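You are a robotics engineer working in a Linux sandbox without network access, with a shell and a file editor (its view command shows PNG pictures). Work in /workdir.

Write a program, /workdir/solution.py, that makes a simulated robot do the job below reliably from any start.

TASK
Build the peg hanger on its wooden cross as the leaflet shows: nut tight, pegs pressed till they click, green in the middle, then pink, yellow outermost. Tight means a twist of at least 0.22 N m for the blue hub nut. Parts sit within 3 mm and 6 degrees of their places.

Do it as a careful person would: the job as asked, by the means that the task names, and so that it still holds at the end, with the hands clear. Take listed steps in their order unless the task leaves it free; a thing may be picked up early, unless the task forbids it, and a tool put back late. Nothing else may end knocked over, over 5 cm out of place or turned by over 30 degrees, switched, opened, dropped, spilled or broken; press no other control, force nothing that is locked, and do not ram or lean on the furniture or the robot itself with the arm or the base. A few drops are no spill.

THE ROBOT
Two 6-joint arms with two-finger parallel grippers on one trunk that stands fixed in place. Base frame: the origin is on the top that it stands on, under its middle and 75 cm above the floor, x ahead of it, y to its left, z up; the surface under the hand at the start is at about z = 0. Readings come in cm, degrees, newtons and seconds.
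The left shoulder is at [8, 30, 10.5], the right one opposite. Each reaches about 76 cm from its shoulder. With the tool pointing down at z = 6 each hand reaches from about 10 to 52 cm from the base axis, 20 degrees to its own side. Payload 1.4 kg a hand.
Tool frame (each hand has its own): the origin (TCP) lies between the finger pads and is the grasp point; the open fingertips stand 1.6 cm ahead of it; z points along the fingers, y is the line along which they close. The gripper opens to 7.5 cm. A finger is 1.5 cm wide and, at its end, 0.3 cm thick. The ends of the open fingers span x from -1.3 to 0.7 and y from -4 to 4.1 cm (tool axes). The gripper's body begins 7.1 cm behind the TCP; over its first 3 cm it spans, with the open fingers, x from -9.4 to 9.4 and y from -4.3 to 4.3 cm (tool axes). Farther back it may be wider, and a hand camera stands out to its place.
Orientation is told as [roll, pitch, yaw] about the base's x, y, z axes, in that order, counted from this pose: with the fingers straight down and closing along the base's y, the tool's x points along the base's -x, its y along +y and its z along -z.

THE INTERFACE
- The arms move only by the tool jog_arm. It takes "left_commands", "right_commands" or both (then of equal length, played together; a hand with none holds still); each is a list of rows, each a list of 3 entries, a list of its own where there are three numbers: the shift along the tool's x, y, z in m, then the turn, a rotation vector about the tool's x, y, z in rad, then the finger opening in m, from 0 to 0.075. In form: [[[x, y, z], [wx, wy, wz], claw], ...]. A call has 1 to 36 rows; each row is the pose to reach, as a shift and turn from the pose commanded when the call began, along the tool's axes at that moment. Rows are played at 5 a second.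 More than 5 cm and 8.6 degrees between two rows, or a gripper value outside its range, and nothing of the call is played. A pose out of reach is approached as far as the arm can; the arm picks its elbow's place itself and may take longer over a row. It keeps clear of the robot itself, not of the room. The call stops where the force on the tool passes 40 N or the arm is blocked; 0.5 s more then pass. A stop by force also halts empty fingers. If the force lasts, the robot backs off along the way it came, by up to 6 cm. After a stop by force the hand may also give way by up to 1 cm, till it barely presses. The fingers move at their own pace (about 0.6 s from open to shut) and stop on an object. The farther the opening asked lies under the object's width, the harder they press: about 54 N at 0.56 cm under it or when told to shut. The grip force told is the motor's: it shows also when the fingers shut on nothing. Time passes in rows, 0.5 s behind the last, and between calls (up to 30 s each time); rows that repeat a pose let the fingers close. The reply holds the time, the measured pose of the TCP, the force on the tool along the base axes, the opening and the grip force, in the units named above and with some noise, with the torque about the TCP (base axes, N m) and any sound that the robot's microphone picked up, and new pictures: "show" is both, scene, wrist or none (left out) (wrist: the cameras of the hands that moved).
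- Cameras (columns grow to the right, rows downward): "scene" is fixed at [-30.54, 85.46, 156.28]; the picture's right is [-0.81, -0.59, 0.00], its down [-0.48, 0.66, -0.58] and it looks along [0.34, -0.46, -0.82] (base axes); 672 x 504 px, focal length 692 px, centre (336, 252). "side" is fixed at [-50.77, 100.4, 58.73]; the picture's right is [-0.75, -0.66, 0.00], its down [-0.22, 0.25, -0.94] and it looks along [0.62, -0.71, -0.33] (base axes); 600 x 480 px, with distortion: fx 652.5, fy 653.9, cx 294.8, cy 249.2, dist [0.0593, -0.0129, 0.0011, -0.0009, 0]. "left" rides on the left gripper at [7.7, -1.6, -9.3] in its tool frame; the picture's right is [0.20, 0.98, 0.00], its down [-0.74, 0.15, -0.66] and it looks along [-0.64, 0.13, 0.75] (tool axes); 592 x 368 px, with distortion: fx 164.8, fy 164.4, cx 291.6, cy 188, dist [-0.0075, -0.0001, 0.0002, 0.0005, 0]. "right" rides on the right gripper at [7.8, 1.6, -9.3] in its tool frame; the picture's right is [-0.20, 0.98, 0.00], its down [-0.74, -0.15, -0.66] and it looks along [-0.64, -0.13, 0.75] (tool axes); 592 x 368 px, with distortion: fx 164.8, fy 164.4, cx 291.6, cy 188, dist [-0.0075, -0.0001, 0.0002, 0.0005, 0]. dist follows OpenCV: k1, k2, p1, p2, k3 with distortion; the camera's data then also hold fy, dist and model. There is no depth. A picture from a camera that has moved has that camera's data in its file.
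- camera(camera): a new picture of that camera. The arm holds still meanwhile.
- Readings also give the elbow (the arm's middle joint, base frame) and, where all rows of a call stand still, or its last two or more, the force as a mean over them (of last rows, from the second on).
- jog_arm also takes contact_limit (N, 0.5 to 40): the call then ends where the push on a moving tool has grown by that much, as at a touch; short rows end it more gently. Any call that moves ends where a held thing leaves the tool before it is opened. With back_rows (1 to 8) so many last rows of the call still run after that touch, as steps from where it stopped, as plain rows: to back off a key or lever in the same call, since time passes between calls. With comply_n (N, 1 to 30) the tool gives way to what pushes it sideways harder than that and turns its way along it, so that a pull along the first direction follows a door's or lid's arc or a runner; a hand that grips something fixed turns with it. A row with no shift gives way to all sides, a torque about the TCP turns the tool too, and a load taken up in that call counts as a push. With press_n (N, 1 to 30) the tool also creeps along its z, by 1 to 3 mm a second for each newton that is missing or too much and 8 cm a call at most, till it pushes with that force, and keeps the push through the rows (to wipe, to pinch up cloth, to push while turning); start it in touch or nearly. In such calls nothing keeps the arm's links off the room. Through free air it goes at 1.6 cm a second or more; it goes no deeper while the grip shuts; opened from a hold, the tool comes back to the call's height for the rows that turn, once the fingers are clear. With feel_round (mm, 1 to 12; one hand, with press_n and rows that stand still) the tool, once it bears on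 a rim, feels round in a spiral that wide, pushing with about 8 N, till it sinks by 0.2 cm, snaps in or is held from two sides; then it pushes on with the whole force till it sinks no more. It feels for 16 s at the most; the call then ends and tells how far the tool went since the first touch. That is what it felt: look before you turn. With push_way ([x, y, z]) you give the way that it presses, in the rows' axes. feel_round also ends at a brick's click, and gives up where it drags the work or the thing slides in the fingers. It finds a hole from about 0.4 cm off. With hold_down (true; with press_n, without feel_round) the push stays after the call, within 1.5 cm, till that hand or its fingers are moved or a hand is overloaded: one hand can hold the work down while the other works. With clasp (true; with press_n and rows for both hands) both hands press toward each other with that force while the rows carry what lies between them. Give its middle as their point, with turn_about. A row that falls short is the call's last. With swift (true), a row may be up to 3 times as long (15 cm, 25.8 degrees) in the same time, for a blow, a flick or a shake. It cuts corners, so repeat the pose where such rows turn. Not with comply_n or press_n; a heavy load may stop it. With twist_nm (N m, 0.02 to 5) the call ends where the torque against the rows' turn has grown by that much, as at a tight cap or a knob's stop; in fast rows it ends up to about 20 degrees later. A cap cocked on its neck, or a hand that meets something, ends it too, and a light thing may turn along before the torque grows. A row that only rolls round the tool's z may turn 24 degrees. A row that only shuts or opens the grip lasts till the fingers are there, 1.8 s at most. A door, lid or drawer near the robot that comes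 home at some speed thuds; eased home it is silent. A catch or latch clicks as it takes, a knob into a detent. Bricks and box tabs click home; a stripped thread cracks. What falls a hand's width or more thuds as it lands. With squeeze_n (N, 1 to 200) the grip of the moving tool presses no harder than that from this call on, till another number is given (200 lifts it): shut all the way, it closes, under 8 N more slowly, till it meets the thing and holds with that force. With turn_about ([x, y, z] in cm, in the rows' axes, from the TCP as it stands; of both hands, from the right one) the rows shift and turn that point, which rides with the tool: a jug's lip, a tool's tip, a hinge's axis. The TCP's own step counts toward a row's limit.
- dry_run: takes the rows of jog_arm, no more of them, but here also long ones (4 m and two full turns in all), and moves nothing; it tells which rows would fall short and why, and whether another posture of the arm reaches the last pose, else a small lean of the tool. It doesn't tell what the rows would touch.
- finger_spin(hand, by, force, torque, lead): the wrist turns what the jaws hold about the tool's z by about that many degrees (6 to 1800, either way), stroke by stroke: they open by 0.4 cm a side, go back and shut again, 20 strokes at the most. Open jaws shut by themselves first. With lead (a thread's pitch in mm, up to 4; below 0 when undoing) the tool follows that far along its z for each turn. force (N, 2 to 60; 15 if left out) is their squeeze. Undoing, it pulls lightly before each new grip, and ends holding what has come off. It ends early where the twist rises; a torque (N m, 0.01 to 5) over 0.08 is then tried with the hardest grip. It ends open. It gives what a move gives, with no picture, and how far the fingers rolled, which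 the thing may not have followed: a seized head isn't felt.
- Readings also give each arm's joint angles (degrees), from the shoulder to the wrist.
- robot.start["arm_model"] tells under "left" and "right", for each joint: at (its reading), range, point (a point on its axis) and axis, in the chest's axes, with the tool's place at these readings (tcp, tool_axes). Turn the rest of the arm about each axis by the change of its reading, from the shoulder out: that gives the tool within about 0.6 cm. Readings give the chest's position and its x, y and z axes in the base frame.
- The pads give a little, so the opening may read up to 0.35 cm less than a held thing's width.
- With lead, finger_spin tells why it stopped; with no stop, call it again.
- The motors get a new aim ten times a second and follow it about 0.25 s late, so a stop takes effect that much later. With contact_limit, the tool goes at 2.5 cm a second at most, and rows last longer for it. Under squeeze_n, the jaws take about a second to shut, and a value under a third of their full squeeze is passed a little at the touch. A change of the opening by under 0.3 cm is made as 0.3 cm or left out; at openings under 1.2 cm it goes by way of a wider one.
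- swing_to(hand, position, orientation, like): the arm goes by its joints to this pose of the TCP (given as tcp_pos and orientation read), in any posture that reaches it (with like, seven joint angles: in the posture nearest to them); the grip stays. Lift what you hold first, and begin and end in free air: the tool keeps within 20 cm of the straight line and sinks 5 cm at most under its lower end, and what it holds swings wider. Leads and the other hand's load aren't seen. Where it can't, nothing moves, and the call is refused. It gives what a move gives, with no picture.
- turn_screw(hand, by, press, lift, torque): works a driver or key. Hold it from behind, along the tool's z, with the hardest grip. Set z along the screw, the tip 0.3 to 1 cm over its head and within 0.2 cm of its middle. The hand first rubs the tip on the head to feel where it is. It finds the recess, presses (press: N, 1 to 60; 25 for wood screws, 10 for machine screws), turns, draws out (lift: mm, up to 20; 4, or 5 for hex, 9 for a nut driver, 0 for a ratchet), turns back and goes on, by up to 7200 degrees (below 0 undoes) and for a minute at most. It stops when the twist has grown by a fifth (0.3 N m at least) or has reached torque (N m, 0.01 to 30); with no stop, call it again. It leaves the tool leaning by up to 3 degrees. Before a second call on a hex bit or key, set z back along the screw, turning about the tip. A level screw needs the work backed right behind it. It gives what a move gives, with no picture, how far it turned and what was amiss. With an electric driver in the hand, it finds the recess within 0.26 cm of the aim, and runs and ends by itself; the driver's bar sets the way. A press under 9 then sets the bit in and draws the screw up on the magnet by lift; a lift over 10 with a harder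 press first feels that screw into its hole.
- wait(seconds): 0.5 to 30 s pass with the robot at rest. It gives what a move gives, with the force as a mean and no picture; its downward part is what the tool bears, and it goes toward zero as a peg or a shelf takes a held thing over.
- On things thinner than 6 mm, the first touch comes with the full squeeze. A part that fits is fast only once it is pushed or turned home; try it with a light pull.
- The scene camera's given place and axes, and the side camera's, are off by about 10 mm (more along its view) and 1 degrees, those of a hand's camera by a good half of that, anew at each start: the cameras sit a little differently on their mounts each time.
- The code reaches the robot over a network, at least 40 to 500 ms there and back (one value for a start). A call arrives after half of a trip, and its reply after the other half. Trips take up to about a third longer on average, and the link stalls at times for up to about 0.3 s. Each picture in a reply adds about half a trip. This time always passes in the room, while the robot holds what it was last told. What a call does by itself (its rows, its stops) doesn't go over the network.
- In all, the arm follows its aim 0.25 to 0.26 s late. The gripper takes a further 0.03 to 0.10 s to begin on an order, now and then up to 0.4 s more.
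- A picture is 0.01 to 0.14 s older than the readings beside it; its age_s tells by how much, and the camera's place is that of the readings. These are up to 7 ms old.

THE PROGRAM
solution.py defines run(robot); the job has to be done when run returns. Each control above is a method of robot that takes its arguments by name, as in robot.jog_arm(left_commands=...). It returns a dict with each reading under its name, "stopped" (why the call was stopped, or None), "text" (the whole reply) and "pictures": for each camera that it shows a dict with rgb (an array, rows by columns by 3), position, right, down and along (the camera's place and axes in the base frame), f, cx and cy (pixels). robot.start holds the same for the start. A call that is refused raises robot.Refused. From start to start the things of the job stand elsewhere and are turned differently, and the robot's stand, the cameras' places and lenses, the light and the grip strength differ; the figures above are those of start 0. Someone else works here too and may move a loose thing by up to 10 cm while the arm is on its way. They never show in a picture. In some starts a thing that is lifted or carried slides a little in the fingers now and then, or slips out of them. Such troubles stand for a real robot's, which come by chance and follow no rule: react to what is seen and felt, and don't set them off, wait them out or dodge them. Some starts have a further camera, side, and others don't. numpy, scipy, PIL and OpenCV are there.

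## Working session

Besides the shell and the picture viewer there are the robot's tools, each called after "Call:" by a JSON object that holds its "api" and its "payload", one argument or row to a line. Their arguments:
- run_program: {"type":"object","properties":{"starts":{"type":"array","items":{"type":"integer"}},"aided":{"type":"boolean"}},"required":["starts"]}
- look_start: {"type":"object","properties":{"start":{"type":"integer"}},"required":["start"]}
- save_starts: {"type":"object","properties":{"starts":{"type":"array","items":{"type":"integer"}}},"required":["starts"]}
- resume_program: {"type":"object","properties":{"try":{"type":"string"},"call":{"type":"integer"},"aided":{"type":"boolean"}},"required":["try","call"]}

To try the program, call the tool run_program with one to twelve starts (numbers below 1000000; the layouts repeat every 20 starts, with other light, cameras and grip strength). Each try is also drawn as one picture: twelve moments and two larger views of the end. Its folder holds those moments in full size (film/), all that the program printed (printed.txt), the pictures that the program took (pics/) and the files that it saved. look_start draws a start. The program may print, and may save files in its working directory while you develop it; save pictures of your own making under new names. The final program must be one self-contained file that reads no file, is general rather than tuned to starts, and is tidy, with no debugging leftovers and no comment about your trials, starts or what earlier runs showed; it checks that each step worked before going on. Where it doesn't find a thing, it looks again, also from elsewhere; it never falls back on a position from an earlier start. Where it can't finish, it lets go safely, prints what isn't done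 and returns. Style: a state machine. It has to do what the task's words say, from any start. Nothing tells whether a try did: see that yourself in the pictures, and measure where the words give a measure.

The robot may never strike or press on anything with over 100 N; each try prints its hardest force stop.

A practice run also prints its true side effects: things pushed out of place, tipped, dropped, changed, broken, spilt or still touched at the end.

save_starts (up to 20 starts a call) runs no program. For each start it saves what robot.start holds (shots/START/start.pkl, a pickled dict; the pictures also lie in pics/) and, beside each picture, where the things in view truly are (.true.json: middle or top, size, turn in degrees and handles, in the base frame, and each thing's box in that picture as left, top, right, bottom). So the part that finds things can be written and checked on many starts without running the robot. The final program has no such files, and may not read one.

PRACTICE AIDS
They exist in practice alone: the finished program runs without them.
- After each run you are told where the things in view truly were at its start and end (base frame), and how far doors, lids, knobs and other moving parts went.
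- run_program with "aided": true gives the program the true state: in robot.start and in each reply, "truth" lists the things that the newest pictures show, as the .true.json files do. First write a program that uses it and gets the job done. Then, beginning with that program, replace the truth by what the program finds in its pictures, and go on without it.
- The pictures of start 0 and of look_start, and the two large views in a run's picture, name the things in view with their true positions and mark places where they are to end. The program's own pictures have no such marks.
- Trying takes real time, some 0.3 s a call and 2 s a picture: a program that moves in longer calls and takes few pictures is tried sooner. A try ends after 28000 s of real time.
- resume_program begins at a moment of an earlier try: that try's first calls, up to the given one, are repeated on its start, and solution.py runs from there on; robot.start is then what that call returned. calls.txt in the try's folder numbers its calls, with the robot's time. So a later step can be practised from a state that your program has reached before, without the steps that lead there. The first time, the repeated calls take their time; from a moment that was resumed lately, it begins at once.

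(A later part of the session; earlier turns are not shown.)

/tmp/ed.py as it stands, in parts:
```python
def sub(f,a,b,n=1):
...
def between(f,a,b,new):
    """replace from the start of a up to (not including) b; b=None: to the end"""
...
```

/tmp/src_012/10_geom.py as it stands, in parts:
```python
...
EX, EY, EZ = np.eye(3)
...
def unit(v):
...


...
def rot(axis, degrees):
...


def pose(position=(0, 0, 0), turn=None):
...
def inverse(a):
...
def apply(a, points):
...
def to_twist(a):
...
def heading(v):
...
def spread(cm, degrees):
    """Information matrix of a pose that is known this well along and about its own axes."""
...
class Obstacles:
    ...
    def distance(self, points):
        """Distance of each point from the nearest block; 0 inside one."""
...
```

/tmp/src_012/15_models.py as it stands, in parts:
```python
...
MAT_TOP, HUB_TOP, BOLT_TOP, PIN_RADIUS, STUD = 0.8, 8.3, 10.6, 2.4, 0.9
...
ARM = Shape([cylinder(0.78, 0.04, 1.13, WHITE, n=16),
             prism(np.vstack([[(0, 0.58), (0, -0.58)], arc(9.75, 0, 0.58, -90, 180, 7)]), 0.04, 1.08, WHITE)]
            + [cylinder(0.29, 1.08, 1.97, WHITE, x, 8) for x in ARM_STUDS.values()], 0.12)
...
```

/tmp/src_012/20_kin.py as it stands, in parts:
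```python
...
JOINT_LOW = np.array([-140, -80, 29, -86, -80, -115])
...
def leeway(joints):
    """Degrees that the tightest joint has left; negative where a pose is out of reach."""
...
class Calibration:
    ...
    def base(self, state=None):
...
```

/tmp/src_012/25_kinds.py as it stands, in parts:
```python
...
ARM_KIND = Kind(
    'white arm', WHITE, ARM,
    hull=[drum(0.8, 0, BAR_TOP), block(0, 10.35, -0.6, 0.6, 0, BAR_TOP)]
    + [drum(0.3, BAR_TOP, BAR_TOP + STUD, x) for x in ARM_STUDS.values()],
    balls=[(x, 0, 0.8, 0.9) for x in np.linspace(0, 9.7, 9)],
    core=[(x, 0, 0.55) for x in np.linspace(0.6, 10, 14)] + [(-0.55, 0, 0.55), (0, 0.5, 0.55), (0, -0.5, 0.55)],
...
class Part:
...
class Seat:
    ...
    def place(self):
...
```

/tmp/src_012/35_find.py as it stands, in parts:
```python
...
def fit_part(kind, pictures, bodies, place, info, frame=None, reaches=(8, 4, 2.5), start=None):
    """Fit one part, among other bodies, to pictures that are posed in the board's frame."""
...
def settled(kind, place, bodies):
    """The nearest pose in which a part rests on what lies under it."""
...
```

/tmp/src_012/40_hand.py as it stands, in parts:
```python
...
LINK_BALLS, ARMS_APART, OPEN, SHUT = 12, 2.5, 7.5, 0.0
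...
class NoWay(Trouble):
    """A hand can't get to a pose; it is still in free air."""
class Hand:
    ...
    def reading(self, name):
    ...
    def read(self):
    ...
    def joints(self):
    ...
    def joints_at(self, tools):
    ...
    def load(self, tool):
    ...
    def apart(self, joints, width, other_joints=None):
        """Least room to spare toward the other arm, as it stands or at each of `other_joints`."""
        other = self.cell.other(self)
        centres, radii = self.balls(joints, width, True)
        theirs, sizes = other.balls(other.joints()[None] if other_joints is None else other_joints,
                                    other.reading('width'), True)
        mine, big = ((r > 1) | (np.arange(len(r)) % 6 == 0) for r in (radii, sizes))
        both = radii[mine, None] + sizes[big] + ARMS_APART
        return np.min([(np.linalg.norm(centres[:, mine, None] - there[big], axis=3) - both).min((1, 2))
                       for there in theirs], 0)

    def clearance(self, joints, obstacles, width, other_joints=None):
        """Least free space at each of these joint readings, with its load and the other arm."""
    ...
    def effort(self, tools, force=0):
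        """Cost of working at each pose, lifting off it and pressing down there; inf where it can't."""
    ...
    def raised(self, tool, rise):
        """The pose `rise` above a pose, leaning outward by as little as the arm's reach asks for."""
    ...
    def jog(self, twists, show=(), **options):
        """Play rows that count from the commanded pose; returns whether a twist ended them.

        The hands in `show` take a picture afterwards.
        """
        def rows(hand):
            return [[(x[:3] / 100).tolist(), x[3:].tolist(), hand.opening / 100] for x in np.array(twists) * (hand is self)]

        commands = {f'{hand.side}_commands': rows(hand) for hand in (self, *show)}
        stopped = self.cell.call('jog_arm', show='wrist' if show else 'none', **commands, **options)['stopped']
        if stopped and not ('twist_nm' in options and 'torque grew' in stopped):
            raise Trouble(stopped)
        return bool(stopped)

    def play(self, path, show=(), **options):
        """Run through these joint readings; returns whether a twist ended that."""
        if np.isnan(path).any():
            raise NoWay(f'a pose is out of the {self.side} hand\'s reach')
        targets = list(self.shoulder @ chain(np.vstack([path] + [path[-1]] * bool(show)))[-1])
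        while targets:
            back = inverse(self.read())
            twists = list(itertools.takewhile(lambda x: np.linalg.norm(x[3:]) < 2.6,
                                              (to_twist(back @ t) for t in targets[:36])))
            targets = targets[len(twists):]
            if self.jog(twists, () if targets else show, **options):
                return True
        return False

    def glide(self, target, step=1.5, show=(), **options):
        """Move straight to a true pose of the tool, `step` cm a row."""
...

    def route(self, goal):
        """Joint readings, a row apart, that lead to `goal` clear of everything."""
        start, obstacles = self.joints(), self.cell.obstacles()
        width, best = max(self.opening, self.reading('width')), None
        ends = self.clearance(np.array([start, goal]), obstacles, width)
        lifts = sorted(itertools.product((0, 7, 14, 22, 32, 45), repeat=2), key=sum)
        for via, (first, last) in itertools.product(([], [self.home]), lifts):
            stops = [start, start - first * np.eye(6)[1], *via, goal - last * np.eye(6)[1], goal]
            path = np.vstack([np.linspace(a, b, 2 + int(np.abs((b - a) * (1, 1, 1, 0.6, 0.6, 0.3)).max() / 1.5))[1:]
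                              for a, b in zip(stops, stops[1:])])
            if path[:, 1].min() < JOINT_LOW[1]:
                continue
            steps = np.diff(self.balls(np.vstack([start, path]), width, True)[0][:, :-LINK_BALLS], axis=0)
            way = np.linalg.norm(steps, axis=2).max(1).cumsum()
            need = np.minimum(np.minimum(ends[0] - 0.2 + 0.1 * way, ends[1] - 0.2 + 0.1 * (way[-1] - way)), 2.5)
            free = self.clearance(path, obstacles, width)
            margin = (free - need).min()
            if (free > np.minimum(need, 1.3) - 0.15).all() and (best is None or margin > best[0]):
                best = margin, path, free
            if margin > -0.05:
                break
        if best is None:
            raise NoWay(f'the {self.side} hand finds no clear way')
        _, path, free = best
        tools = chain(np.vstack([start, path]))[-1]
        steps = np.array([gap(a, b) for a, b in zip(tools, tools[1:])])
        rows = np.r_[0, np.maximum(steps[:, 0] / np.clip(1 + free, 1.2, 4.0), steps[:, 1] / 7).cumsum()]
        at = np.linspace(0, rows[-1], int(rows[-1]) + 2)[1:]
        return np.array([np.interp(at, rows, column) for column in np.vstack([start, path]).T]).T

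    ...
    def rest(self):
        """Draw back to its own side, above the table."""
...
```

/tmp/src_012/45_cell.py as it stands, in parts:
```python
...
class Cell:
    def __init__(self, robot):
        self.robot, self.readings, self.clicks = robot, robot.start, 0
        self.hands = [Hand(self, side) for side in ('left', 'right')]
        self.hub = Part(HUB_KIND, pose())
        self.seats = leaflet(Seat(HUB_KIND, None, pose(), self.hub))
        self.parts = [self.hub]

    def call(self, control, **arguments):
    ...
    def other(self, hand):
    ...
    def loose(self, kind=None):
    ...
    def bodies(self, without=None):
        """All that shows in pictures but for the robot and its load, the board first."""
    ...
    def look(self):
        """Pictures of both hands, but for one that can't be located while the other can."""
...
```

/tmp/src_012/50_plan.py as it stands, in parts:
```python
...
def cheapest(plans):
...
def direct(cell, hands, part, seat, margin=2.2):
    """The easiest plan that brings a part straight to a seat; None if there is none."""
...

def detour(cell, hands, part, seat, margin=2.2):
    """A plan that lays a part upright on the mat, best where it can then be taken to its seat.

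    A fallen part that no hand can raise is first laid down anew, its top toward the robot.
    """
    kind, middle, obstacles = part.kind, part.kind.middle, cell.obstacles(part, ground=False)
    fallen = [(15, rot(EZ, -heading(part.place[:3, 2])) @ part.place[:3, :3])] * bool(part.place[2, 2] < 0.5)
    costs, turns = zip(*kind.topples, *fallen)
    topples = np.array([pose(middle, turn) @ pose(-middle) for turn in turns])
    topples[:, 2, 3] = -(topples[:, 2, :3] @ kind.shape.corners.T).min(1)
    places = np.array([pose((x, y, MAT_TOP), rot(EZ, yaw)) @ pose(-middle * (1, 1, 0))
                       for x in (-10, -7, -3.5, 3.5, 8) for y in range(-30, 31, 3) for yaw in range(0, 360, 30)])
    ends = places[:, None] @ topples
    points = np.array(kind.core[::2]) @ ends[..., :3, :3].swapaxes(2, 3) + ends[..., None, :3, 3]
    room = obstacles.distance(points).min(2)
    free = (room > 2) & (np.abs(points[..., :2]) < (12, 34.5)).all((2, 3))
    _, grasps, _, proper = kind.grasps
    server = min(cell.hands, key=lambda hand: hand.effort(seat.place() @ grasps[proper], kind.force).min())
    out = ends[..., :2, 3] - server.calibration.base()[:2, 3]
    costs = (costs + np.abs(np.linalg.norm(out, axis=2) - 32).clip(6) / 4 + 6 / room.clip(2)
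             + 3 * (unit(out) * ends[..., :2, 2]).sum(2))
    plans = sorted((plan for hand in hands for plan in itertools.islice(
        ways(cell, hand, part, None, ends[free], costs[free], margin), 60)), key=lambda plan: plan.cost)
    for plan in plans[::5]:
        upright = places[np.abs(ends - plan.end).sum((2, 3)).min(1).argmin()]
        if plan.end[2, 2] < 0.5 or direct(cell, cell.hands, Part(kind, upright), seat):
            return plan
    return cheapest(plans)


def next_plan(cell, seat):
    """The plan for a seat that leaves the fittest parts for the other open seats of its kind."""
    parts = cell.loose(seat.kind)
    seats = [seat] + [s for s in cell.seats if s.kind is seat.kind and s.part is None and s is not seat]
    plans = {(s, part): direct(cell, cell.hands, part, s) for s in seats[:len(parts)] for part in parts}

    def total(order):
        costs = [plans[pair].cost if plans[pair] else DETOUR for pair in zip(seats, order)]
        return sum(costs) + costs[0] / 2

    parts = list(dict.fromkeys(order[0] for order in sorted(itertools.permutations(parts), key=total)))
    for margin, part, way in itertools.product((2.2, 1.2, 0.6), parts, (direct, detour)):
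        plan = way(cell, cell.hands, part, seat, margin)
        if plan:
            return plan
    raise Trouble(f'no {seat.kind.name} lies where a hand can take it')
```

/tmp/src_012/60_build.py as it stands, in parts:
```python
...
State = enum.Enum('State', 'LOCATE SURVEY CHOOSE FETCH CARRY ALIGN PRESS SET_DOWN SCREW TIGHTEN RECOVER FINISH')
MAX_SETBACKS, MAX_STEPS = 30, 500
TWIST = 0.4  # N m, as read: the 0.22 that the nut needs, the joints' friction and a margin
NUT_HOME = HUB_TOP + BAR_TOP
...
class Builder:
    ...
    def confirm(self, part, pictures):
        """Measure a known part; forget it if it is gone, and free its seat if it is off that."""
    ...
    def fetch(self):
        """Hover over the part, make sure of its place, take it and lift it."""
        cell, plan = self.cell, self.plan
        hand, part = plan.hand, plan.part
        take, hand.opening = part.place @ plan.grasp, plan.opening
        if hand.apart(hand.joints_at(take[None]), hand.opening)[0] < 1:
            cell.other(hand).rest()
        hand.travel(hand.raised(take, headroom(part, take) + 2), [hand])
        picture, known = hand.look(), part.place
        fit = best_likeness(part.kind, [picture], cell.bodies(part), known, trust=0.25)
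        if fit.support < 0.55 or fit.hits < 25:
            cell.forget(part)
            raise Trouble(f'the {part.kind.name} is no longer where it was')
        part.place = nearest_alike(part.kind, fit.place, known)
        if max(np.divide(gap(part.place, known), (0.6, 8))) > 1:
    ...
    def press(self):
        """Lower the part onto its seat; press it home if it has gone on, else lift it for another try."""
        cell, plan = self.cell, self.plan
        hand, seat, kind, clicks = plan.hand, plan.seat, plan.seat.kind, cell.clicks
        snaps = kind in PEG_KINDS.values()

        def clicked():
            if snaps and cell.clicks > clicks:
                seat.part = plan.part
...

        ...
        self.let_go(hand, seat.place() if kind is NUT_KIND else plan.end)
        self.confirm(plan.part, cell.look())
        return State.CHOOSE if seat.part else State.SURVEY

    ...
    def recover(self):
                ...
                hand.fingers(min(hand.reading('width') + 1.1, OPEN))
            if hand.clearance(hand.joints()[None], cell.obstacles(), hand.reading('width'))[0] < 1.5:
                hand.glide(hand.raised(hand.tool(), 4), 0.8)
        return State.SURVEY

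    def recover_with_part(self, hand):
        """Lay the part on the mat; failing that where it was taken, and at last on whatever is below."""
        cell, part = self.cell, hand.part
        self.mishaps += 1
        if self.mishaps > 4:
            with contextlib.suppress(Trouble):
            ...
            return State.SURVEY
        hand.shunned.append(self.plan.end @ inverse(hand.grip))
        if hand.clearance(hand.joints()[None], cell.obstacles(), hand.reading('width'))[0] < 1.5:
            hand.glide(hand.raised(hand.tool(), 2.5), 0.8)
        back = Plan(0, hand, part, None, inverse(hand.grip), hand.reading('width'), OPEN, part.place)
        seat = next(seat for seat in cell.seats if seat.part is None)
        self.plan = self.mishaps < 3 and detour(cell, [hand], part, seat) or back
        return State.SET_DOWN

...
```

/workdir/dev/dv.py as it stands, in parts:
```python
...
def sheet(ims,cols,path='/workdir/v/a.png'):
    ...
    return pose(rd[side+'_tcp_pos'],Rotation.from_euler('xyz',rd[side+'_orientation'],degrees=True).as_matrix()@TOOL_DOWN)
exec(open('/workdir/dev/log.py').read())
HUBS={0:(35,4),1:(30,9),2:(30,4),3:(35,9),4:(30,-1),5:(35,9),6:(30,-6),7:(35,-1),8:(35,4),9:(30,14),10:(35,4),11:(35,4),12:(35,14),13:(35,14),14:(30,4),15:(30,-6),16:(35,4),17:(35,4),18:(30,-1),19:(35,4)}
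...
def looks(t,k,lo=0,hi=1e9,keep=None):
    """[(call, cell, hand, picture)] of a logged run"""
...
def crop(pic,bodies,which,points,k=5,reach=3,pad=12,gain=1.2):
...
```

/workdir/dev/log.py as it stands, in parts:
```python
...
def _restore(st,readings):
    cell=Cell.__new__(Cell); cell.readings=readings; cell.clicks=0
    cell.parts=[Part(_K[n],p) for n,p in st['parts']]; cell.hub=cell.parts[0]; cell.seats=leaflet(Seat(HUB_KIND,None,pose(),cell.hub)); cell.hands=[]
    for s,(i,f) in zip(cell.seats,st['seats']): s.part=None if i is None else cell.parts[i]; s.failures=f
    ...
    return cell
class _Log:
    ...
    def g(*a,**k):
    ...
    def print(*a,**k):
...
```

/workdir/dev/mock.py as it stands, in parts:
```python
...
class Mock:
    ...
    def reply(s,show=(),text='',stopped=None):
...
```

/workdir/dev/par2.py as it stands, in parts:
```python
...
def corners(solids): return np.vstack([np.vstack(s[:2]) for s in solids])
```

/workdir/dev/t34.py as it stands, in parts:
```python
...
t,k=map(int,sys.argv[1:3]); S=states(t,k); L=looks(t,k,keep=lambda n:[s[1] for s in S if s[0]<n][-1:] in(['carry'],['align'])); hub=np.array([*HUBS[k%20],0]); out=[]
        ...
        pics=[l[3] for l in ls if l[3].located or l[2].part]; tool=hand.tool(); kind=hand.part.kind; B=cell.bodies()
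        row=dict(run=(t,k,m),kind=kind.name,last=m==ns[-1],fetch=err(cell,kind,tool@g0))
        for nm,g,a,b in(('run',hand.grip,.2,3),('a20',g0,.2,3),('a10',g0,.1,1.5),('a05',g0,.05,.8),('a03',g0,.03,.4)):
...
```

```bash
cd /workdir && export OMP_NUM_THREADS=1 && cat > /tmp/e1.py <<'EOF'
exec(open('/workdir/dev/ed.py').read())
H='src/40_hand.py'
sub(H,"both = radii[mine, None] + sizes[big] + ARMS_APART","both = radii[mine, None] + sizes[big] + self.cell.arms_apart")
between(H,"        stopped = self.cell.call('jog_arm'","        if stopped and not","""        reply = self.cell.call('jog_arm', show='wrist' if show else 'none', **commands, **options)
        if 'meet the other arm' in reply['text']:
            self.cell.arms_apart = min(self.cell.arms_apart + ARMS_APART, 4 * ARMS_APART)
            raise NoWay('the arms have come too near each other')
        stopped = reply['stopped']
""")
sub(H,"""            twists = list(itertools.takewhile(lambda x: np.linalg.norm(x[3:]) < 2.6,
                                              (to_twist(back @ t) for t in targets[:36])))
""","""            twists = [to_twist(back @ target) for target in targets[:36]]
            twists[1:] = itertools.takewhile(lambda x: np.linalg.norm(x[3:]) < 2.6, twists[1:])
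""")
between(H,"    def route(self, goal):","            path = np.vstack([np.linspace",'''    def exits(self, joints):
        """Ways up from these joint readings, ever higher: straight at first, then by the shoulder."""
        tool, ways = self.calibration.tool(joints), [[joints]]
        for above in self.joints_at(np.array([self.raised(tool, rise) for rise in (3.5, 7)])):
            if leeway(above) > -0.9:
                ways.append(ways[-1] + [above])
        lifted = [ways[-1][-1] - lift * np.eye(6)[1] for lift in (8, 16, 27, 40)]
        return ways + [ways[-1] + [above] for above in lifted if above[1] > JOINT_LOW[1]]

    def route(self, goal):
        """Joint readings, a row apart, that lead to `goal` clear of everything."""
        start, obstacles = self.joints(), self.cell.obstacles()
        width, best = max(self.opening, self.reading('width')), None
        ends = self.clearance(np.array([start, goal]), obstacles, width)
        pairs = sorted(itertools.product(enumerate(self.exits(start)), enumerate(self.exits(goal))),
                       key=lambda pair: pair[0][0] + pair[1][0])
        for via, ((_, up), (_, down)) in itertools.product(([], [self.home]), pairs):
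            stops = up + via + down[::-1]
''')
sub(H,"""            if path[:, 1].min() < JOINT_LOW[1]:
                continue
""","")
sub('src/45_cell.py',"        self.robot, self.readings, self.clicks = robot, robot.start, 0\n","        self.robot, self.readings, self.clicks = robot, robot.start, 0\n        self.arms_apart = ARMS_APART  # grows while the robot finds its arms too near each other\n")
sub('dev/log.py',"cell.clicks=0\n","cell.clicks=0; cell.arms_apart=ARMS_APART\n")
B='src/60_build.py'
sub(B,"TWIST = 0.4  #","TWIST = 0.55  #")
sub(B,"hand.opening)[0] < 1:\n            cell.other(hand).rest()","hand.opening)[0] < 5:\n            cell.other(hand).rest()")
sub(B,"        self.confirm(plan.part, cell.look())\n","        cell.arms_apart = ARMS_APART\n        self.confirm(plan.part, cell.look())\n")
P='src/50_plan.py'
between(P,"def detour(","def next_plan",'''def lay_downs(cell, hands, part, seat, topples, margin):
    """Plans, easiest first, that let a part go on the mat in one of these (cost, turn) leanings.

    Each comes with the pose in which the part would then lie upright.
    """
    kind, middle, obstacles = part.kind, part.kind.middle, cell.obstacles(part, ground=False)
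    costs, turns = zip(*topples)
    topples = np.array([pose(middle, turn) @ pose(-middle) for turn in turns])
    topples[:, 2, 3] = -(topples[:, 2, :3] @ kind.shape.corners.T).min(1)
    places = np.array([pose((x, y, MAT_TOP), rot(EZ, yaw)) @ pose(-middle * (1, 1, 0))
                       for x in (-10, -7, -3.5, 3.5, 8) for y in range(-30, 31, 3) for yaw in range(0, 360, 30)])
    ends = places[:, None] @ topples
    points = np.array(kind.core[::2]) @ ends[..., :3, :3].swapaxes(2, 3) + ends[..., None, :3, 3]
    room = obstacles.distance(points).min(2)
    free = (room > 2) & (np.abs(points[..., :2]) < (12, 34.5)).all((2, 3))
    _, grasps, _, proper = kind.grasps
    server = min(cell.hands, key=lambda hand: hand.effort(seat.place() @ grasps[proper], kind.force).min())
    out = ends[..., :2, 3] - server.calibration.base()[:2, 3]
    costs = (costs + np.abs(np.linalg.norm(out, axis=2) - 32).clip(6) / 4 + 6 / room.clip(2)
             + 3 * (unit(out) * ends[..., :2, 2]).sum(2))
    plans = sorted((plan for hand in hands for plan in itertools.islice(
        ways(cell, hand, part, None, ends[free], costs[free], margin), 60)), key=lambda plan: plan.cost)
    return [(plan, places[np.abs(ends - plan.end).sum((2, 3)).min(1).argmin()]) for plan in plans]


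def detour(cell, hands, part, seat, margin=2.2):
    """A plan that lays a part upright on the mat, best where it can then be taken to its seat."""
    plans = lay_downs(cell, hands, part, seat, part.kind.topples, margin)
    for plan, upright in plans[::5]:
        if plan.end[2, 2] > 0.5 and direct(cell, cell.hands, Part(part.kind, upright), seat):
            return plan
    return cheapest(plan for plan, _ in plans)


def relay(cell, hands, part, seat, margin=2.2):
    """A plan that lays a fallen part down anew, its top toward the robot, so that a hand can raise it."""
    turn = rot(EZ, -heading(part.place[:3, 2])) @ part.place[:3, :3]
    return cheapest(plan for plan, _ in lay_downs(cell, hands, part, seat, [(0, turn)], margin))


''')
sub(P,"""    for margin, part, way in itertools.product((2.2, 1.2, 0.6), parts, (direct, detour)):
""","""    margins, fallen = (2.2, 1.2, 0.6), [part for part in parts if part.place[2, 2] < 0.5]
    for margin, part, way in [*itertools.product(margins, parts, (direct, detour)),
                              *itertools.product(margins, fallen, [relay])]:
""")
sub(B,"""        hand.shunned.append(self.plan.end @ inverse(hand.grip))
        if hand.clearance(hand.joints()[None], cell.obstacles(), hand.reading('width'))[0] < 1.5:
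            hand.glide(hand.raised(hand.tool(), 2.5), 0.8)
""","""        if hand.clearance(hand.joints()[None], cell.obstacles(), hand.reading('width'))[0] < 1.5:
            hand.glide(hand.raised(hand.tool(), 2.5), 0.8)
        if self.mishaps == 1 and self.plan.seat:
            return State.CARRY
        hand.shunned.append(self.plan.end @ inverse(hand.grip))
""")
sub(B,"self.mishaps > 4:","self.mishaps > 5:")
sub(B,"self.mishaps < 3 and detour","self.mishaps < 4 and detour")
sub(B,'"""Lay the part on the mat; failing that where it was taken, and at last on whatever is below."""','"""Try once more; then lay the part on the mat, where it was taken, at last on what is below."""')
EOF
python /tmp/e1.py; python dev/t14.py 12 38 55 63 1.0 right
```

```text
(no output)
```

View /workdir/v/a.png

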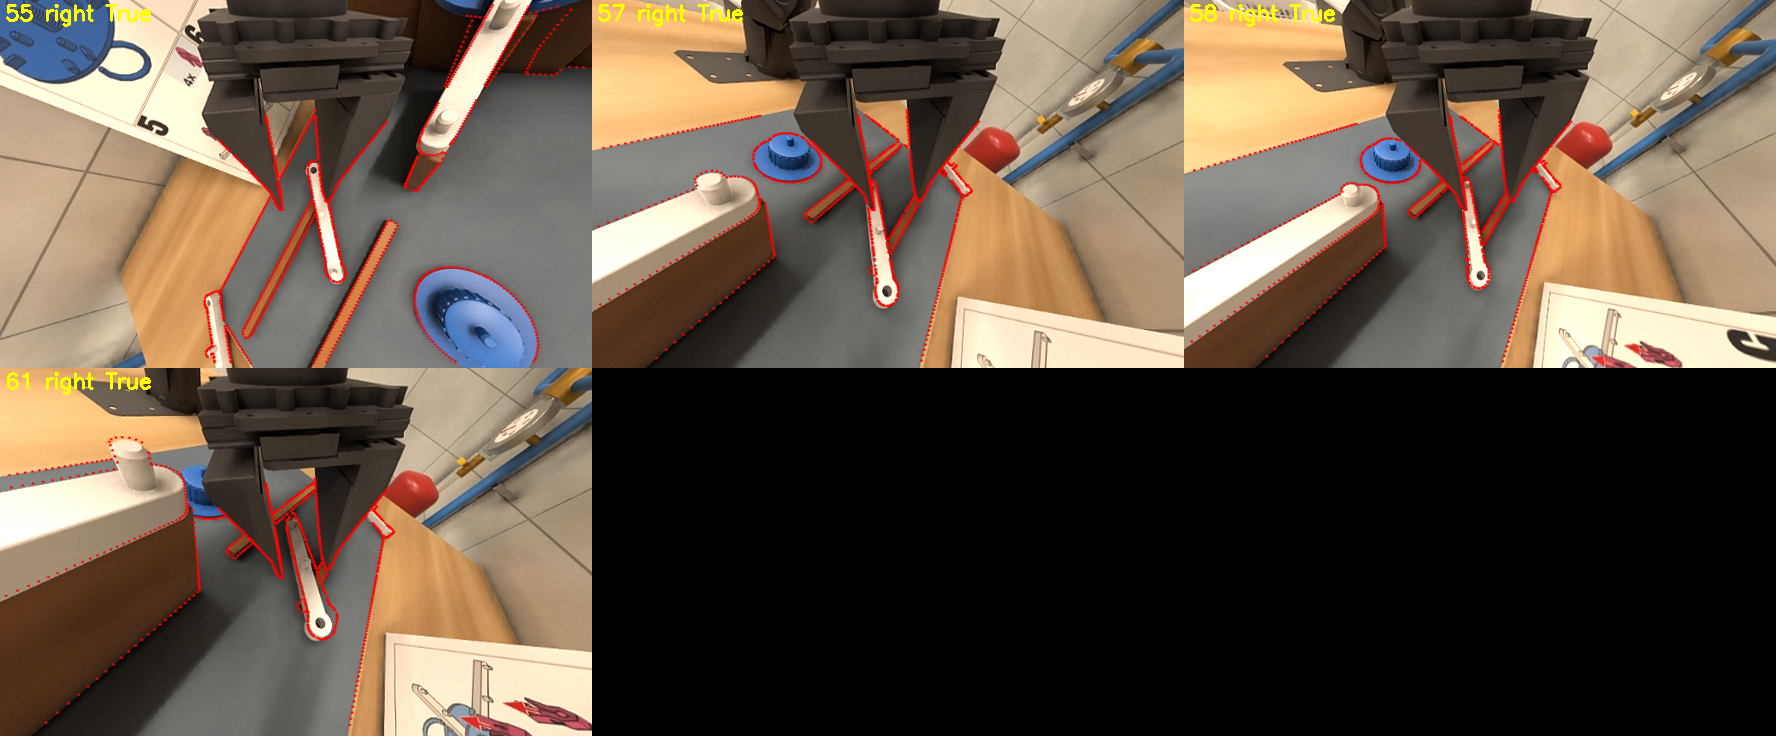

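```bash
cd /workdir && export OMP_NUM_THREADS=1 && cat > dev/t35.py <<'EOF'
exec(open('/workdir/dev/dv.py').read())
L=looks(12,38,50,64); hub=np.array([*HUBS[18],0])
def d(P): return '%s y%.0f pitch %.0f roll %.0f'%(apply(P,(4.75,0,1)),heading(P[:,0]),np.degrees(np.arcsin(P[2,0])),np.degrees(np.arctan2(P[2,1],P[2,2])))
for n,cell,h,p in L:
    if h.side!='right' or n<55: continue
    part=min(cell.loose(ARM_KIND),key=lambda q:np.linalg.norm(apply(q.place,(4.75,0,1))-(5,18.6,2.4)))
    T=min([x for x in cell.truth if 'arm' in x['name'] and 'size' in x],key=lambda x:np.linalg.norm(x['centre']-hub-(5,18.6,2.4)))
    print(n,'known',d(part.place),'true',T['centre']-hub,T['yaw'],T['tilt'],'cam',p.pose[:3,3])
    B=cell.bodies(part); kind=ARM_KIND
    for like in kind.likes:
        st=part.place@like
        f=fit_part(kind,[p],B,st,spread(0.5,6),pose(apply(st,kind.middle)),(5,2.5))
        if f.support>.5:
            s=settled(kind,f.place,B); g=fit_part(kind,[p],B,s,spread((0.5,0.5,0.05),(1,1,6)),pose(apply(s,kind.middle)),(4,2))
            print('     free',d(f.place),'%.0f %.2f'%(f.score,f.support),' | settled',d(s),'->',d(g.place),'%.0f %.2f'%(g.score,g.support))
EOF
python dev/t35.py
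```

```text
55 known [ 5.42 18.69  1.83] y-51 pitch 6 roll -149 true [ 5.1 18.6  2.4] 130.0 10 cam [ 0.25 16.61 17.62]
     free [ 5.32 18.84  1.67] y-51 pitch 9 roll -156 55 0.84  | settled [ 5.34 18.88  1.82] y-52 pitch 6 roll -149 -> [ 5.39 18.79  1.79] y-51 pitch 6 roll -150 14 0.74
     free [ 5.37 19.04  2.42] y-52 pitch 11 roll -61 44 0.79  | settled [ 5.44 19.06  2.15] y-50 pitch 5 roll -83 -> [ 5.5  18.97  2.16] y-50 pitch 6 roll -83 45 0.75
     free [ 4.77 18.52  2.04] y-52 pitch 11 roll 119 52 0.85  | settled [ 4.89 18.62  1.83] y-55 pitch 6 roll 151 -> [ 4.93 18.63  1.84] y-54 pitch 6 roll 151 -9 0.42
     free [ 4.98 18.72  2.44] y-51 pitch 9 roll 24 54 0.85  | settled [ 5.09 18.79  2.44] y-50 pitch 7 roll 8 -> [ 5.09 18.7   2.43] y-50 pitch 7 roll 9 31 0.84
     free [ 5.33 18.81  1.7 ] y129 pitch -9 roll 157 69 1.00  | settled [ 5.55 19.01  2.06] y124 pitch -7 roll 103 -> [ 5.49 18.99  2.06] y128 pitch -7 roll 102 -6 0.52
     free [ 4.83 18.47  2.03] y129 pitch -9 roll -119 50 0.78  | settled [ 4.77 18.44  2.01] y131 pitch -7 roll -98 -> [ 4.79 18.47  2.02] y130 pitch -7 roll -98 45 0.74
     free [ 5.35 19.03  2.47] y129 pitch -9 roll 61 50 0.77  | settled [ 5.39 19.04  2.1 ] y131 pitch -7 roll 83 -> [ 5.48 19.02  2.1 ] y129 pitch -7 roll 83 49 0.75
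     free [ 5.   18.69  2.47] y129 pitch -9 roll -23 70 1.00  | settled [ 5.09 18.75  2.43] y130 pitch -7 roll -7 -> [ 5.1  18.69  2.42] y130 pitch -7 roll -9 48 1.00
57 known [ 5.   18.69  2.47] y129 pitch -9 roll -23 true [ 5.1 18.6  2.4] 130.0 10 cam [ 4.27 10.69 15.38]
     free [ 4.59 18.2   3.6 ] y126 pitch -13 roll -24 41 0.88  | settled [ 4.54 18.06  2.04] y127 pitch -1 roll -42 -> [ 4.66 18.23  2.05] y124 pitch -1 roll -42 -32 0.15
     free [ 4.94 18.22  4.07] y124 pitch -17 roll 66 10 0.67  | settled [ 4.88 18.15  2.06] y125 pitch -2 roll 49 -> [ 5.2  17.94  2.06] y131 pitch -2 roll 49 -37 0.08
     free [ 4.42 17.82  3.46] y125 pitch -16 roll -114 14 0.58  | settled [ 4.42 17.89  1.63] y126 pitch 0 roll -128 -> [ 4.87 17.92  1.63] y126 pitch -0 roll -128 -36 0.15
     free [ 4.93 18.25  2.89] y127 pitch -12 roll 157 40 0.88  | settled [ 5.1  18.48  1.53] y125 pitch -1 roll 99 -> [ 5.46 18.57  1.53] y124 pitch -1 roll 99 -35 0.13
     free [ 4.53 18.18  3.7 ] y-55 pitch 16 roll 20 38 0.81  | settled [ 4.49 17.99  2.08] y-54 pitch -0 roll 42 -> [ 4.73 18.2   2.08] y-54 pitch -0 roll 42 -30 0.13
     free [ 4.4  17.73  3.67] y-57 pitch 18 roll 117 19 0.61  | settled [ 4.38 17.79  1.6 ] y-60 pitch 1 roll 127 -> [ 5.1  18.15  1.6 ] y-50 pitch 1 roll 127 -17 0.36
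     free [ 4.95 18.21  4.14] y-57 pitch 19 roll -63 19 0.66  | settled [ 4.94 18.12  2.11] y-54 pitch 0 roll -47 -> [ 5.19 18.    2.11] y-57 pitch 0 roll -47 -39 0.08
     free [ 4.91 18.23  2.86] y-54 pitch 15 roll -158 37 0.82  | settled [ 5.08 18.45  1.53] y-56 pitch -1 roll -98 -> [ 5.24 18.97  1.53] y-52 pitch -1 roll -98 -33 0.09
58 known [ 4.59 18.2   3.6 ] y126 pitch -13 roll -24 true [ 5.1 18.6  2.4] 130.0 10 cam [ 4.3   9.81 16.97]
     free [ 4.61 18.06  3.81] y125 pitch -15 roll -24 48 0.87  | settled [ 4.57 17.92  2.04] y126 pitch -1 roll -42 -> [ 4.72 18.17  2.04] y125 pitch -1 roll -42 -25 0.18
     free [ 5.13 18.36  3.5 ] y126 pitch -14 roll 75 26 0.72  | settled [ 5.06 18.3   2.07] y125 pitch -2 roll 49 -> [ 5.35 18.38  2.07] y125 pitch -2 roll 49 -31 0.11
     free [ 4.41 17.53  3.91] y124 pitch -18 roll -114 22 0.71  | settled [ 4.41 17.61  1.62] y126 pitch 0 roll -128 -> [ 4.67 18.04  1.63] y126 pitch 0 roll -128 -25 0.17
     free [ 5.02 18.1   3.03] y125 pitch -15 roll 156 44 0.84  | settled [ 5.19 18.35  1.53] y123 pitch -1 roll 100 -> [ 5.5  18.44  1.53] y124 pitch -1 roll 100 -29 0.11
     free [ 4.64 18.15  3.65] y-55 pitch 15 roll 20 41 0.82  | settled [ 4.6  17.97  2.09] y-54 pitch -0 roll 42 -> [ 4.75 18.16  2.09] y-54 pitch -0 roll 42 -26 0.15
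     free [ 4.41 17.48  4.05] y-57 pitch 20 roll 117 27 0.62  | settled [ 4.3  17.51  1.52] y-61 pitch -1 roll 101 -> [ 4.69 18.27  1.53] y-54 pitch -1 roll 102 -29 0.16
     free [ 5.   18.03  4.36] y-57 pitch 19 roll -63 20 0.66  | settled [ 4.99 17.95  2.11] y-54 pitch 0 roll -47 -> [ 5.26 17.95  2.11] y-56 pitch 0 roll -47 -31 0.09
     free [ 5.01 18.18  2.8 ] y-54 pitch 14 roll -161 42 0.83  | settled [ 5.19 18.41  1.53] y-56 pitch -1 roll -98 -> [ 5.5  18.36  1.53] y-54 pitch -1 roll -98 -26 0.14
61 known [ 4.61 18.06  3.81] y125 pitch -15 roll -24 true [ 5.1 18.6  2.4] 130.0 10 cam [ 4.27  9.79 12.97]
     free [ 4.54 18.07  3.46] y129 pitch -7 roll -23 30 0.61  | settled [ 4.47 17.97  2.05] y129 pitch -1 roll -41 -> [ 4.44 18.07  2.05] y129 pitch -1 roll -41 -42 0.03
     free [ 4.32 17.79  3.09] y127 pitch -11 roll -110 19 0.51  | settled [ 4.35 17.86  1.63] y127 pitch 0 roll -128 -> [ 4.36 17.87  1.63] y126 pitch 0 roll -128 -45 0.00
     free [ 4.83 18.21  2.67] y130 pitch -5 roll 158 33 0.66  | settled [ 5.04 18.41  2.01] y129 pitch -7 roll 101 -> [ 5.07 18.49  2.01] y129 pitch -7 roll 101 -37 0.07
     free [ 4.5  18.05  3.51] y-55 pitch 13 roll 26 25 0.61  | settled [ 4.49 17.91  2.08] y-54 pitch -0 roll 42 -> [ 4.64 18.22  2.09] y-56 pitch -0 roll 42 -39 0.05
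     free [ 4.92 18.13  2.74] y-55 pitch 13 roll -154 23 0.55  | settled [ 5.07 18.32  1.53] y-56 pitch -1 roll -98 -> [ 5.54 18.46  1.53] y-53 pitch -1 roll -98 -39 0.08
```

```bash
cd /workdir && export OMP_NUM_THREADS=1 && cat > dev/t36.py <<'EOF'
exec(open('/workdir/dev/dv.py').read())
n,cell,h,p=[l for l in looks(12,38,55,55) if l[2].side=='right'][0]
part=min(cell.loose(ARM_KIND),key=lambda q:np.linalg.norm(apply(q.place,(4.75,0,1))-(5,18.6,2.4))); B=cell.bodies(part); kind=ARM_KIND; ims=[]
for like in [kind.likes[i] for i in (7,3,0,6)]:
    st=part.place@like
    f=fit_part(kind,[p],B,st,spread(0.5,6),pose(apply(st,kind.middle)),(5,2.5)); s=settled(kind,f.place,B); g=fit_part(kind,[p],B,s,spread((0.5,0.5,0.05),(1,1,6)),pose(apply(s,kind.middle)),(4,2))
    for x in (f,g):
        im=crop(p,[(ARM,x.place)]+B+p.hands,[0],apply(x.place,ARM.corners),k=5,reach=2,pad=8,gain=1); cv2.putText(im,'%.0f %d'%(x.score,x.count),(3,14),0,.5,(0,255,255)); ims.append(im)
sheet(ims,8)
EOF
python dev/t36.py; ls /tmp/g_*; cat /tmp/t34.out
```

```text
/tmp/g_11_0.pkl
/tmp/g_11_13.pkl
/tmp/g_11_6.pkl
/tmp/g_11_9.pkl
/tmp/g_12_21.pkl
/tmp/g_12_26.pkl
/tmp/g_12_27.pkl
/tmp/g_12_29.pkl
/tmp/g_12_31.pkl
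/tmp/g_12_34.pkl
```

View /workdir/v/a.png

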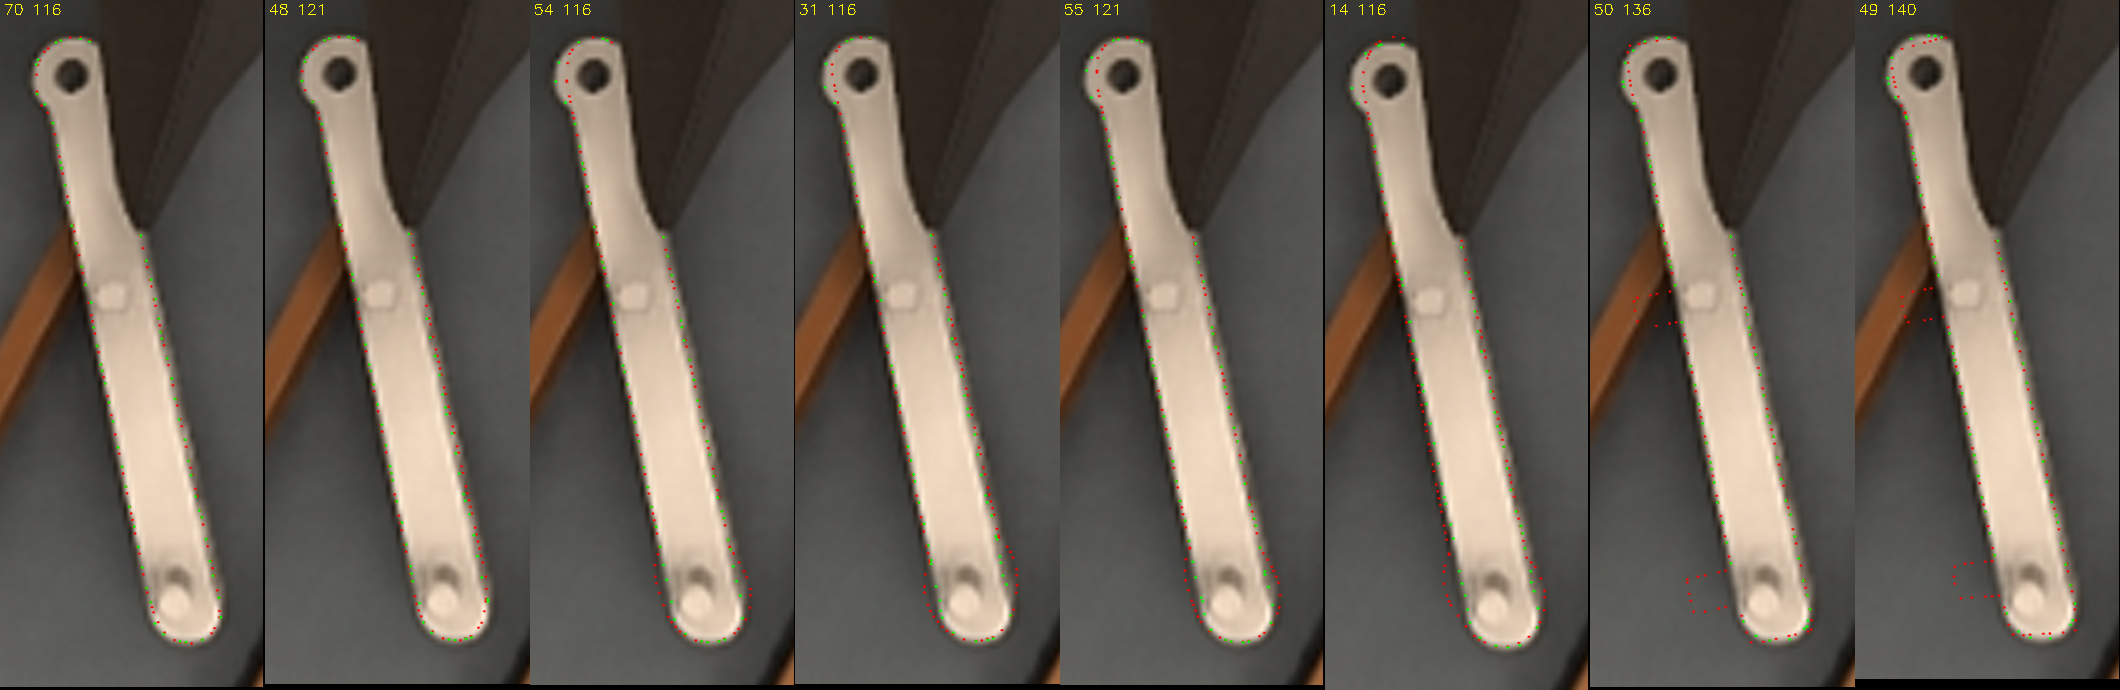

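```bash
cd /workdir && export OMP_NUM_THREADS=1 && cat dev/f1.py; cat > dev/t37.py <<'EOF'
import pickle,glob,numpy as np
np.set_printoptions(precision=2,suppress=True,linewidth=170)
R=[r for f in sorted(glob.glob('/tmp/g_*.pkl')) for r in pickle.load(open(f,'rb'))]
for kind in('arm','nut','peg'):
    X=[r for r in R if kind in r['kind'] and r['last']]; print(kind,len(X))
    for v in [k for k in X[0] if k not in('kind','last') and not k.endswith('s') and not isinstance(X[0][k],tuple)]:
        E=np.array([r[v] for r in X]); E=E[~np.isnan(E).any(1)]; xy=np.hypot(E[:,0],E[:,1])
        print('  ',v,'xy',np.percentile(xy,[50,75,90,97,100]),'|z|',np.percentile(abs(E[:,2]),[50,90,100]),'tilt',np.percentile(abs(E[:,3]),[50,90,100]),'sup',np.percentile([r.get(v+'s',1) for r in X],[0,5,25,50]))
EOF
sed -i "s/row=dict(run=(t,k,m)/row=dict(id=(t,k,m)/" dev/t34.py; python dev/t37.py
```

```text
"""offline finder test: f1.py TRY LO HI STARTS..."""
exec(open('/workdir/dev/dv.py').read())
import time
t,lo,hi=map(int,sys.argv[1:4])
for k in map(int,sys.argv[4:]):
    L=looks(t,k,lo,hi); pics=[p for n,c,h,p in L if p.located]; T=true_parts(k); B=[(BOARD,pose()),(ROOM,pose()),(HUB,pose())]; t0=time.process_time(); out=[]
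    for kind,n in ((ARM_KIND,4),(NUT_KIND,1),(PEG_KINDS[GREEN],1),(PEG_KINDS[PINK],4),(PEG_KINDS[YELLOW],4)):
        F=find_parts(kind,n,pics,B); B=B+[(kind.shape,f) for f in F]
        if len(F)<n: out.append('MISSING %d %s'%(n-len(F),kind.name))
        c={ARM_KIND:(4.75,0,1),NUT_KIND:(0,0,1.5)}.get(kind,(0,0,3.1))
        for f in F:
            x=min([x for x in T if x[0] is kind],key=lambda x:np.linalg.norm(apply(x[1],c)-apply(f,c)))
            d=apply(f,c)-apply(x[1],c); dy=0 if kind is NUT_KIND else wrap(heading(nearest_alike(kind,f,x[1])[:,0])-heading(x[1][:,0])); dt=angle(f[:3,2],EZ)-x[2]
            if np.abs(d).max()>0.2 or abs(dy)>5 or abs(dt)>3: out.append('%s at %s off %s yaw %.0f tilt %.0f(%d)'%(kind.name,apply(x[1],c)[:2],d,dy,dt+x[2],x[2]))
    print(k,len(pics),'pics cpu %.0f'%(time.process_time()-t0),*out,sep='\n    ' if out else ' ')
arm 45
   run xy [0.05 0.07 0.09 0.13 0.57] |z| [0.05 0.12 3.06] tilt [0.39 0.87 5.58] sup [0.42 0.77 0.85 0.89]
   fetch xy [0.08 0.1  0.14 0.3  0.55] |z| [0.08 0.2  0.44] tilt [0.36 1.21 2.91] sup [1. 1. 1. 1.]
   a20 xy [0.05 0.07 0.08 0.11 0.5 ] |z| [0.05 0.1  0.12] tilt [0.4  0.81 1.01] sup [0.64 0.78 0.86 0.9 ]
   a10 xy [0.05 0.07 0.09 0.22 0.51] |z| [0.05 0.1  0.2 ] tilt [0.39 0.72 1.82] sup [0.63 0.77 0.85 0.9 ]
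   a05 xy [0.06 0.08 0.12 0.28 0.54] |z| [0.05 0.13 0.39] tilt [0.37 0.77 1.41] sup [0.4  0.7  0.84 0.89]
   a03 xy [0.06 0.09 0.13 0.3  0.56] |z| [0.05 0.15 0.42] tilt [0.4  0.87 2.55] sup [0.27 0.51 0.77 0.86]
nut 11
   run xy [0.05 0.05 0.06 0.07 0.08] |z| [0.02 0.06 0.1 ] tilt [0.51 0.69 0.71] sup [0.74 0.78 0.86 0.89]
   fetch xy [0.06 0.08 0.12 0.16 0.18] |z| [0.06 0.17 0.17] tilt [0.62 2.08 3.64] sup [1. 1. 1. 1.]
   a20 xy [0.05 0.05 0.06 0.07 0.07] |z| [0.02 0.06 0.1 ] tilt [0.47 0.56 0.67] sup [0.73 0.78 0.85 0.89]
   a10 xy [0.05 0.05 0.06 0.06 0.07] |z| [0.02 0.06 0.1 ] tilt [0.42 0.63 0.79] sup [0.74 0.78 0.85 0.89]
   a05 xy [0.05 0.06 0.07 0.09 0.1 ] |z| [0.02 0.05 0.12] tilt [0.37 0.64 2.74] sup [0.77 0.78 0.81 0.87]
   a03 xy [0.06 0.06 0.07 0.12 0.15] |z| [0.03 0.06 0.15] tilt [0.57 1.64 3.6 ] sup [0.74 0.75 0.79 0.81]
peg 85
   run xy [0.06 0.09 0.15 0.21 0.36] |z| [0.06 0.11 0.21] tilt [0.5  1.11 5.77] sup [0.63 0.68 0.78 0.84]
   fetch xy [0.1  0.15 0.26 0.45 0.52] |z| [0.07 0.2  0.34] tilt [0.52 1.   4.57] sup [1. 1. 1. 1.]
   a20 xy [0.07 0.09 0.16 0.23 0.33] |z| [0.05 0.11 0.19] tilt [0.51 1.   3.7 ] sup [0.53 0.65 0.77 0.84]
   a10 xy [0.07 0.11 0.16 0.3  0.43] |z| [0.05 0.13 0.32] tilt [0.48 1.05 2.97] sup [0.57 0.64 0.76 0.84]
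   a05 xy [0.07 0.12 0.24 0.34 0.49] |z| [0.05 0.15 0.31] tilt [0.43 1.05 6.16] sup [0.41 0.55 0.72 0.8 ]
   a03 xy [0.08 0.13 0.24 0.39 0.51] |z| [0.06 0.17 0.33] tilt [0.49 0.94 5.43] sup [0.34 0.48 0.66 0.77]
```

```bash
cd /workdir && export OMP_NUM_THREADS=1 && cat >> dev/t37.py <<'EOF'
for f in sorted(glob.glob('/tmp/g_*.pkl')):
    for i,r in enumerate(pickle.load(open(f,'rb'))):
        if r['last'] and (np.hypot(*r['a20'][:2])>.17 or np.linalg.norm(r['fetch'][:3])>.33): print(f[7:-4],i,r['kind'],'fetch',r['fetch'],'a20',r['a20'],'%.2f'%r['a20s'])
EOF
python dev/t37.py | tail -n +22
```

```text
11_0 33 yellow peg fetch [-0.08  0.34  0.15  1.28] a20 [-0.09  0.26  0.15  0.95] 0.62
11_13 27 pink peg fetch [-0.02 -0.3   0.3   2.35] a20 [-0.02 -0.08 -0.    0.34] 0.77
11_13 32 yellow peg fetch [ 0.44 -0.01 -0.09  2.47] a20 [-0.03  0.04  0.03  0.43] 0.89
11_9 3 white arm fetch [ 0.05  0.02 -0.44 -0.77] a20 [ 0.01  0.06 -0.06 -0.82] 0.89
11_9 28 pink peg fetch [-0.12  0.16  0.07 -0.08] a20 [-0.07  0.19 -0.01  0.84] 0.87
12_21 25 pink peg fetch [-0.08 -0.45 -0.1   2.27] a20 [-0.09 -0.19 -0.03  3.7 ] 0.68
12_21 30 yellow peg fetch [ 0.52 -0.02 -0.08  0.22] a20 [0.23 0.02 0.01 0.31] 0.80
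12_21 33 yellow peg fetch [ 0.01 -0.36 -0.25  1.  ] a20 [ 0.01  0.01  0.   -0.25] 0.83
12_21 35 yellow peg fetch [ 0.   -0.22  0.33 -2.16] a20 [ 0.01 -0.04  0.09 -0.87] 0.76
12_27 12 white arm fetch [-0.06 -0.55 -0.33  1.52] a20 [-0.08 -0.5  -0.   -0.19] 0.64
12_31 5 white arm fetch [-0.02 -0.33  0.17 -0.64] a20 [ 0.   -0.07  0.04 -0.45] 0.89
12_31 14 pink peg fetch [-0.14 -0.05  0.08  0.19] a20 [-0.33 -0.04  0.09  1.06] 0.84
12_31 23 yellow peg fetch [-0.46  0.06  0.14  4.57] a20 [-0.04  0.01  0.11  0.2 ] 0.88
12_34 30 yellow peg fetch [-0.22 -0.03  0.34  0.6 ] a20 [-0.22 -0.04  0.13  0.4 ] 0.86
```

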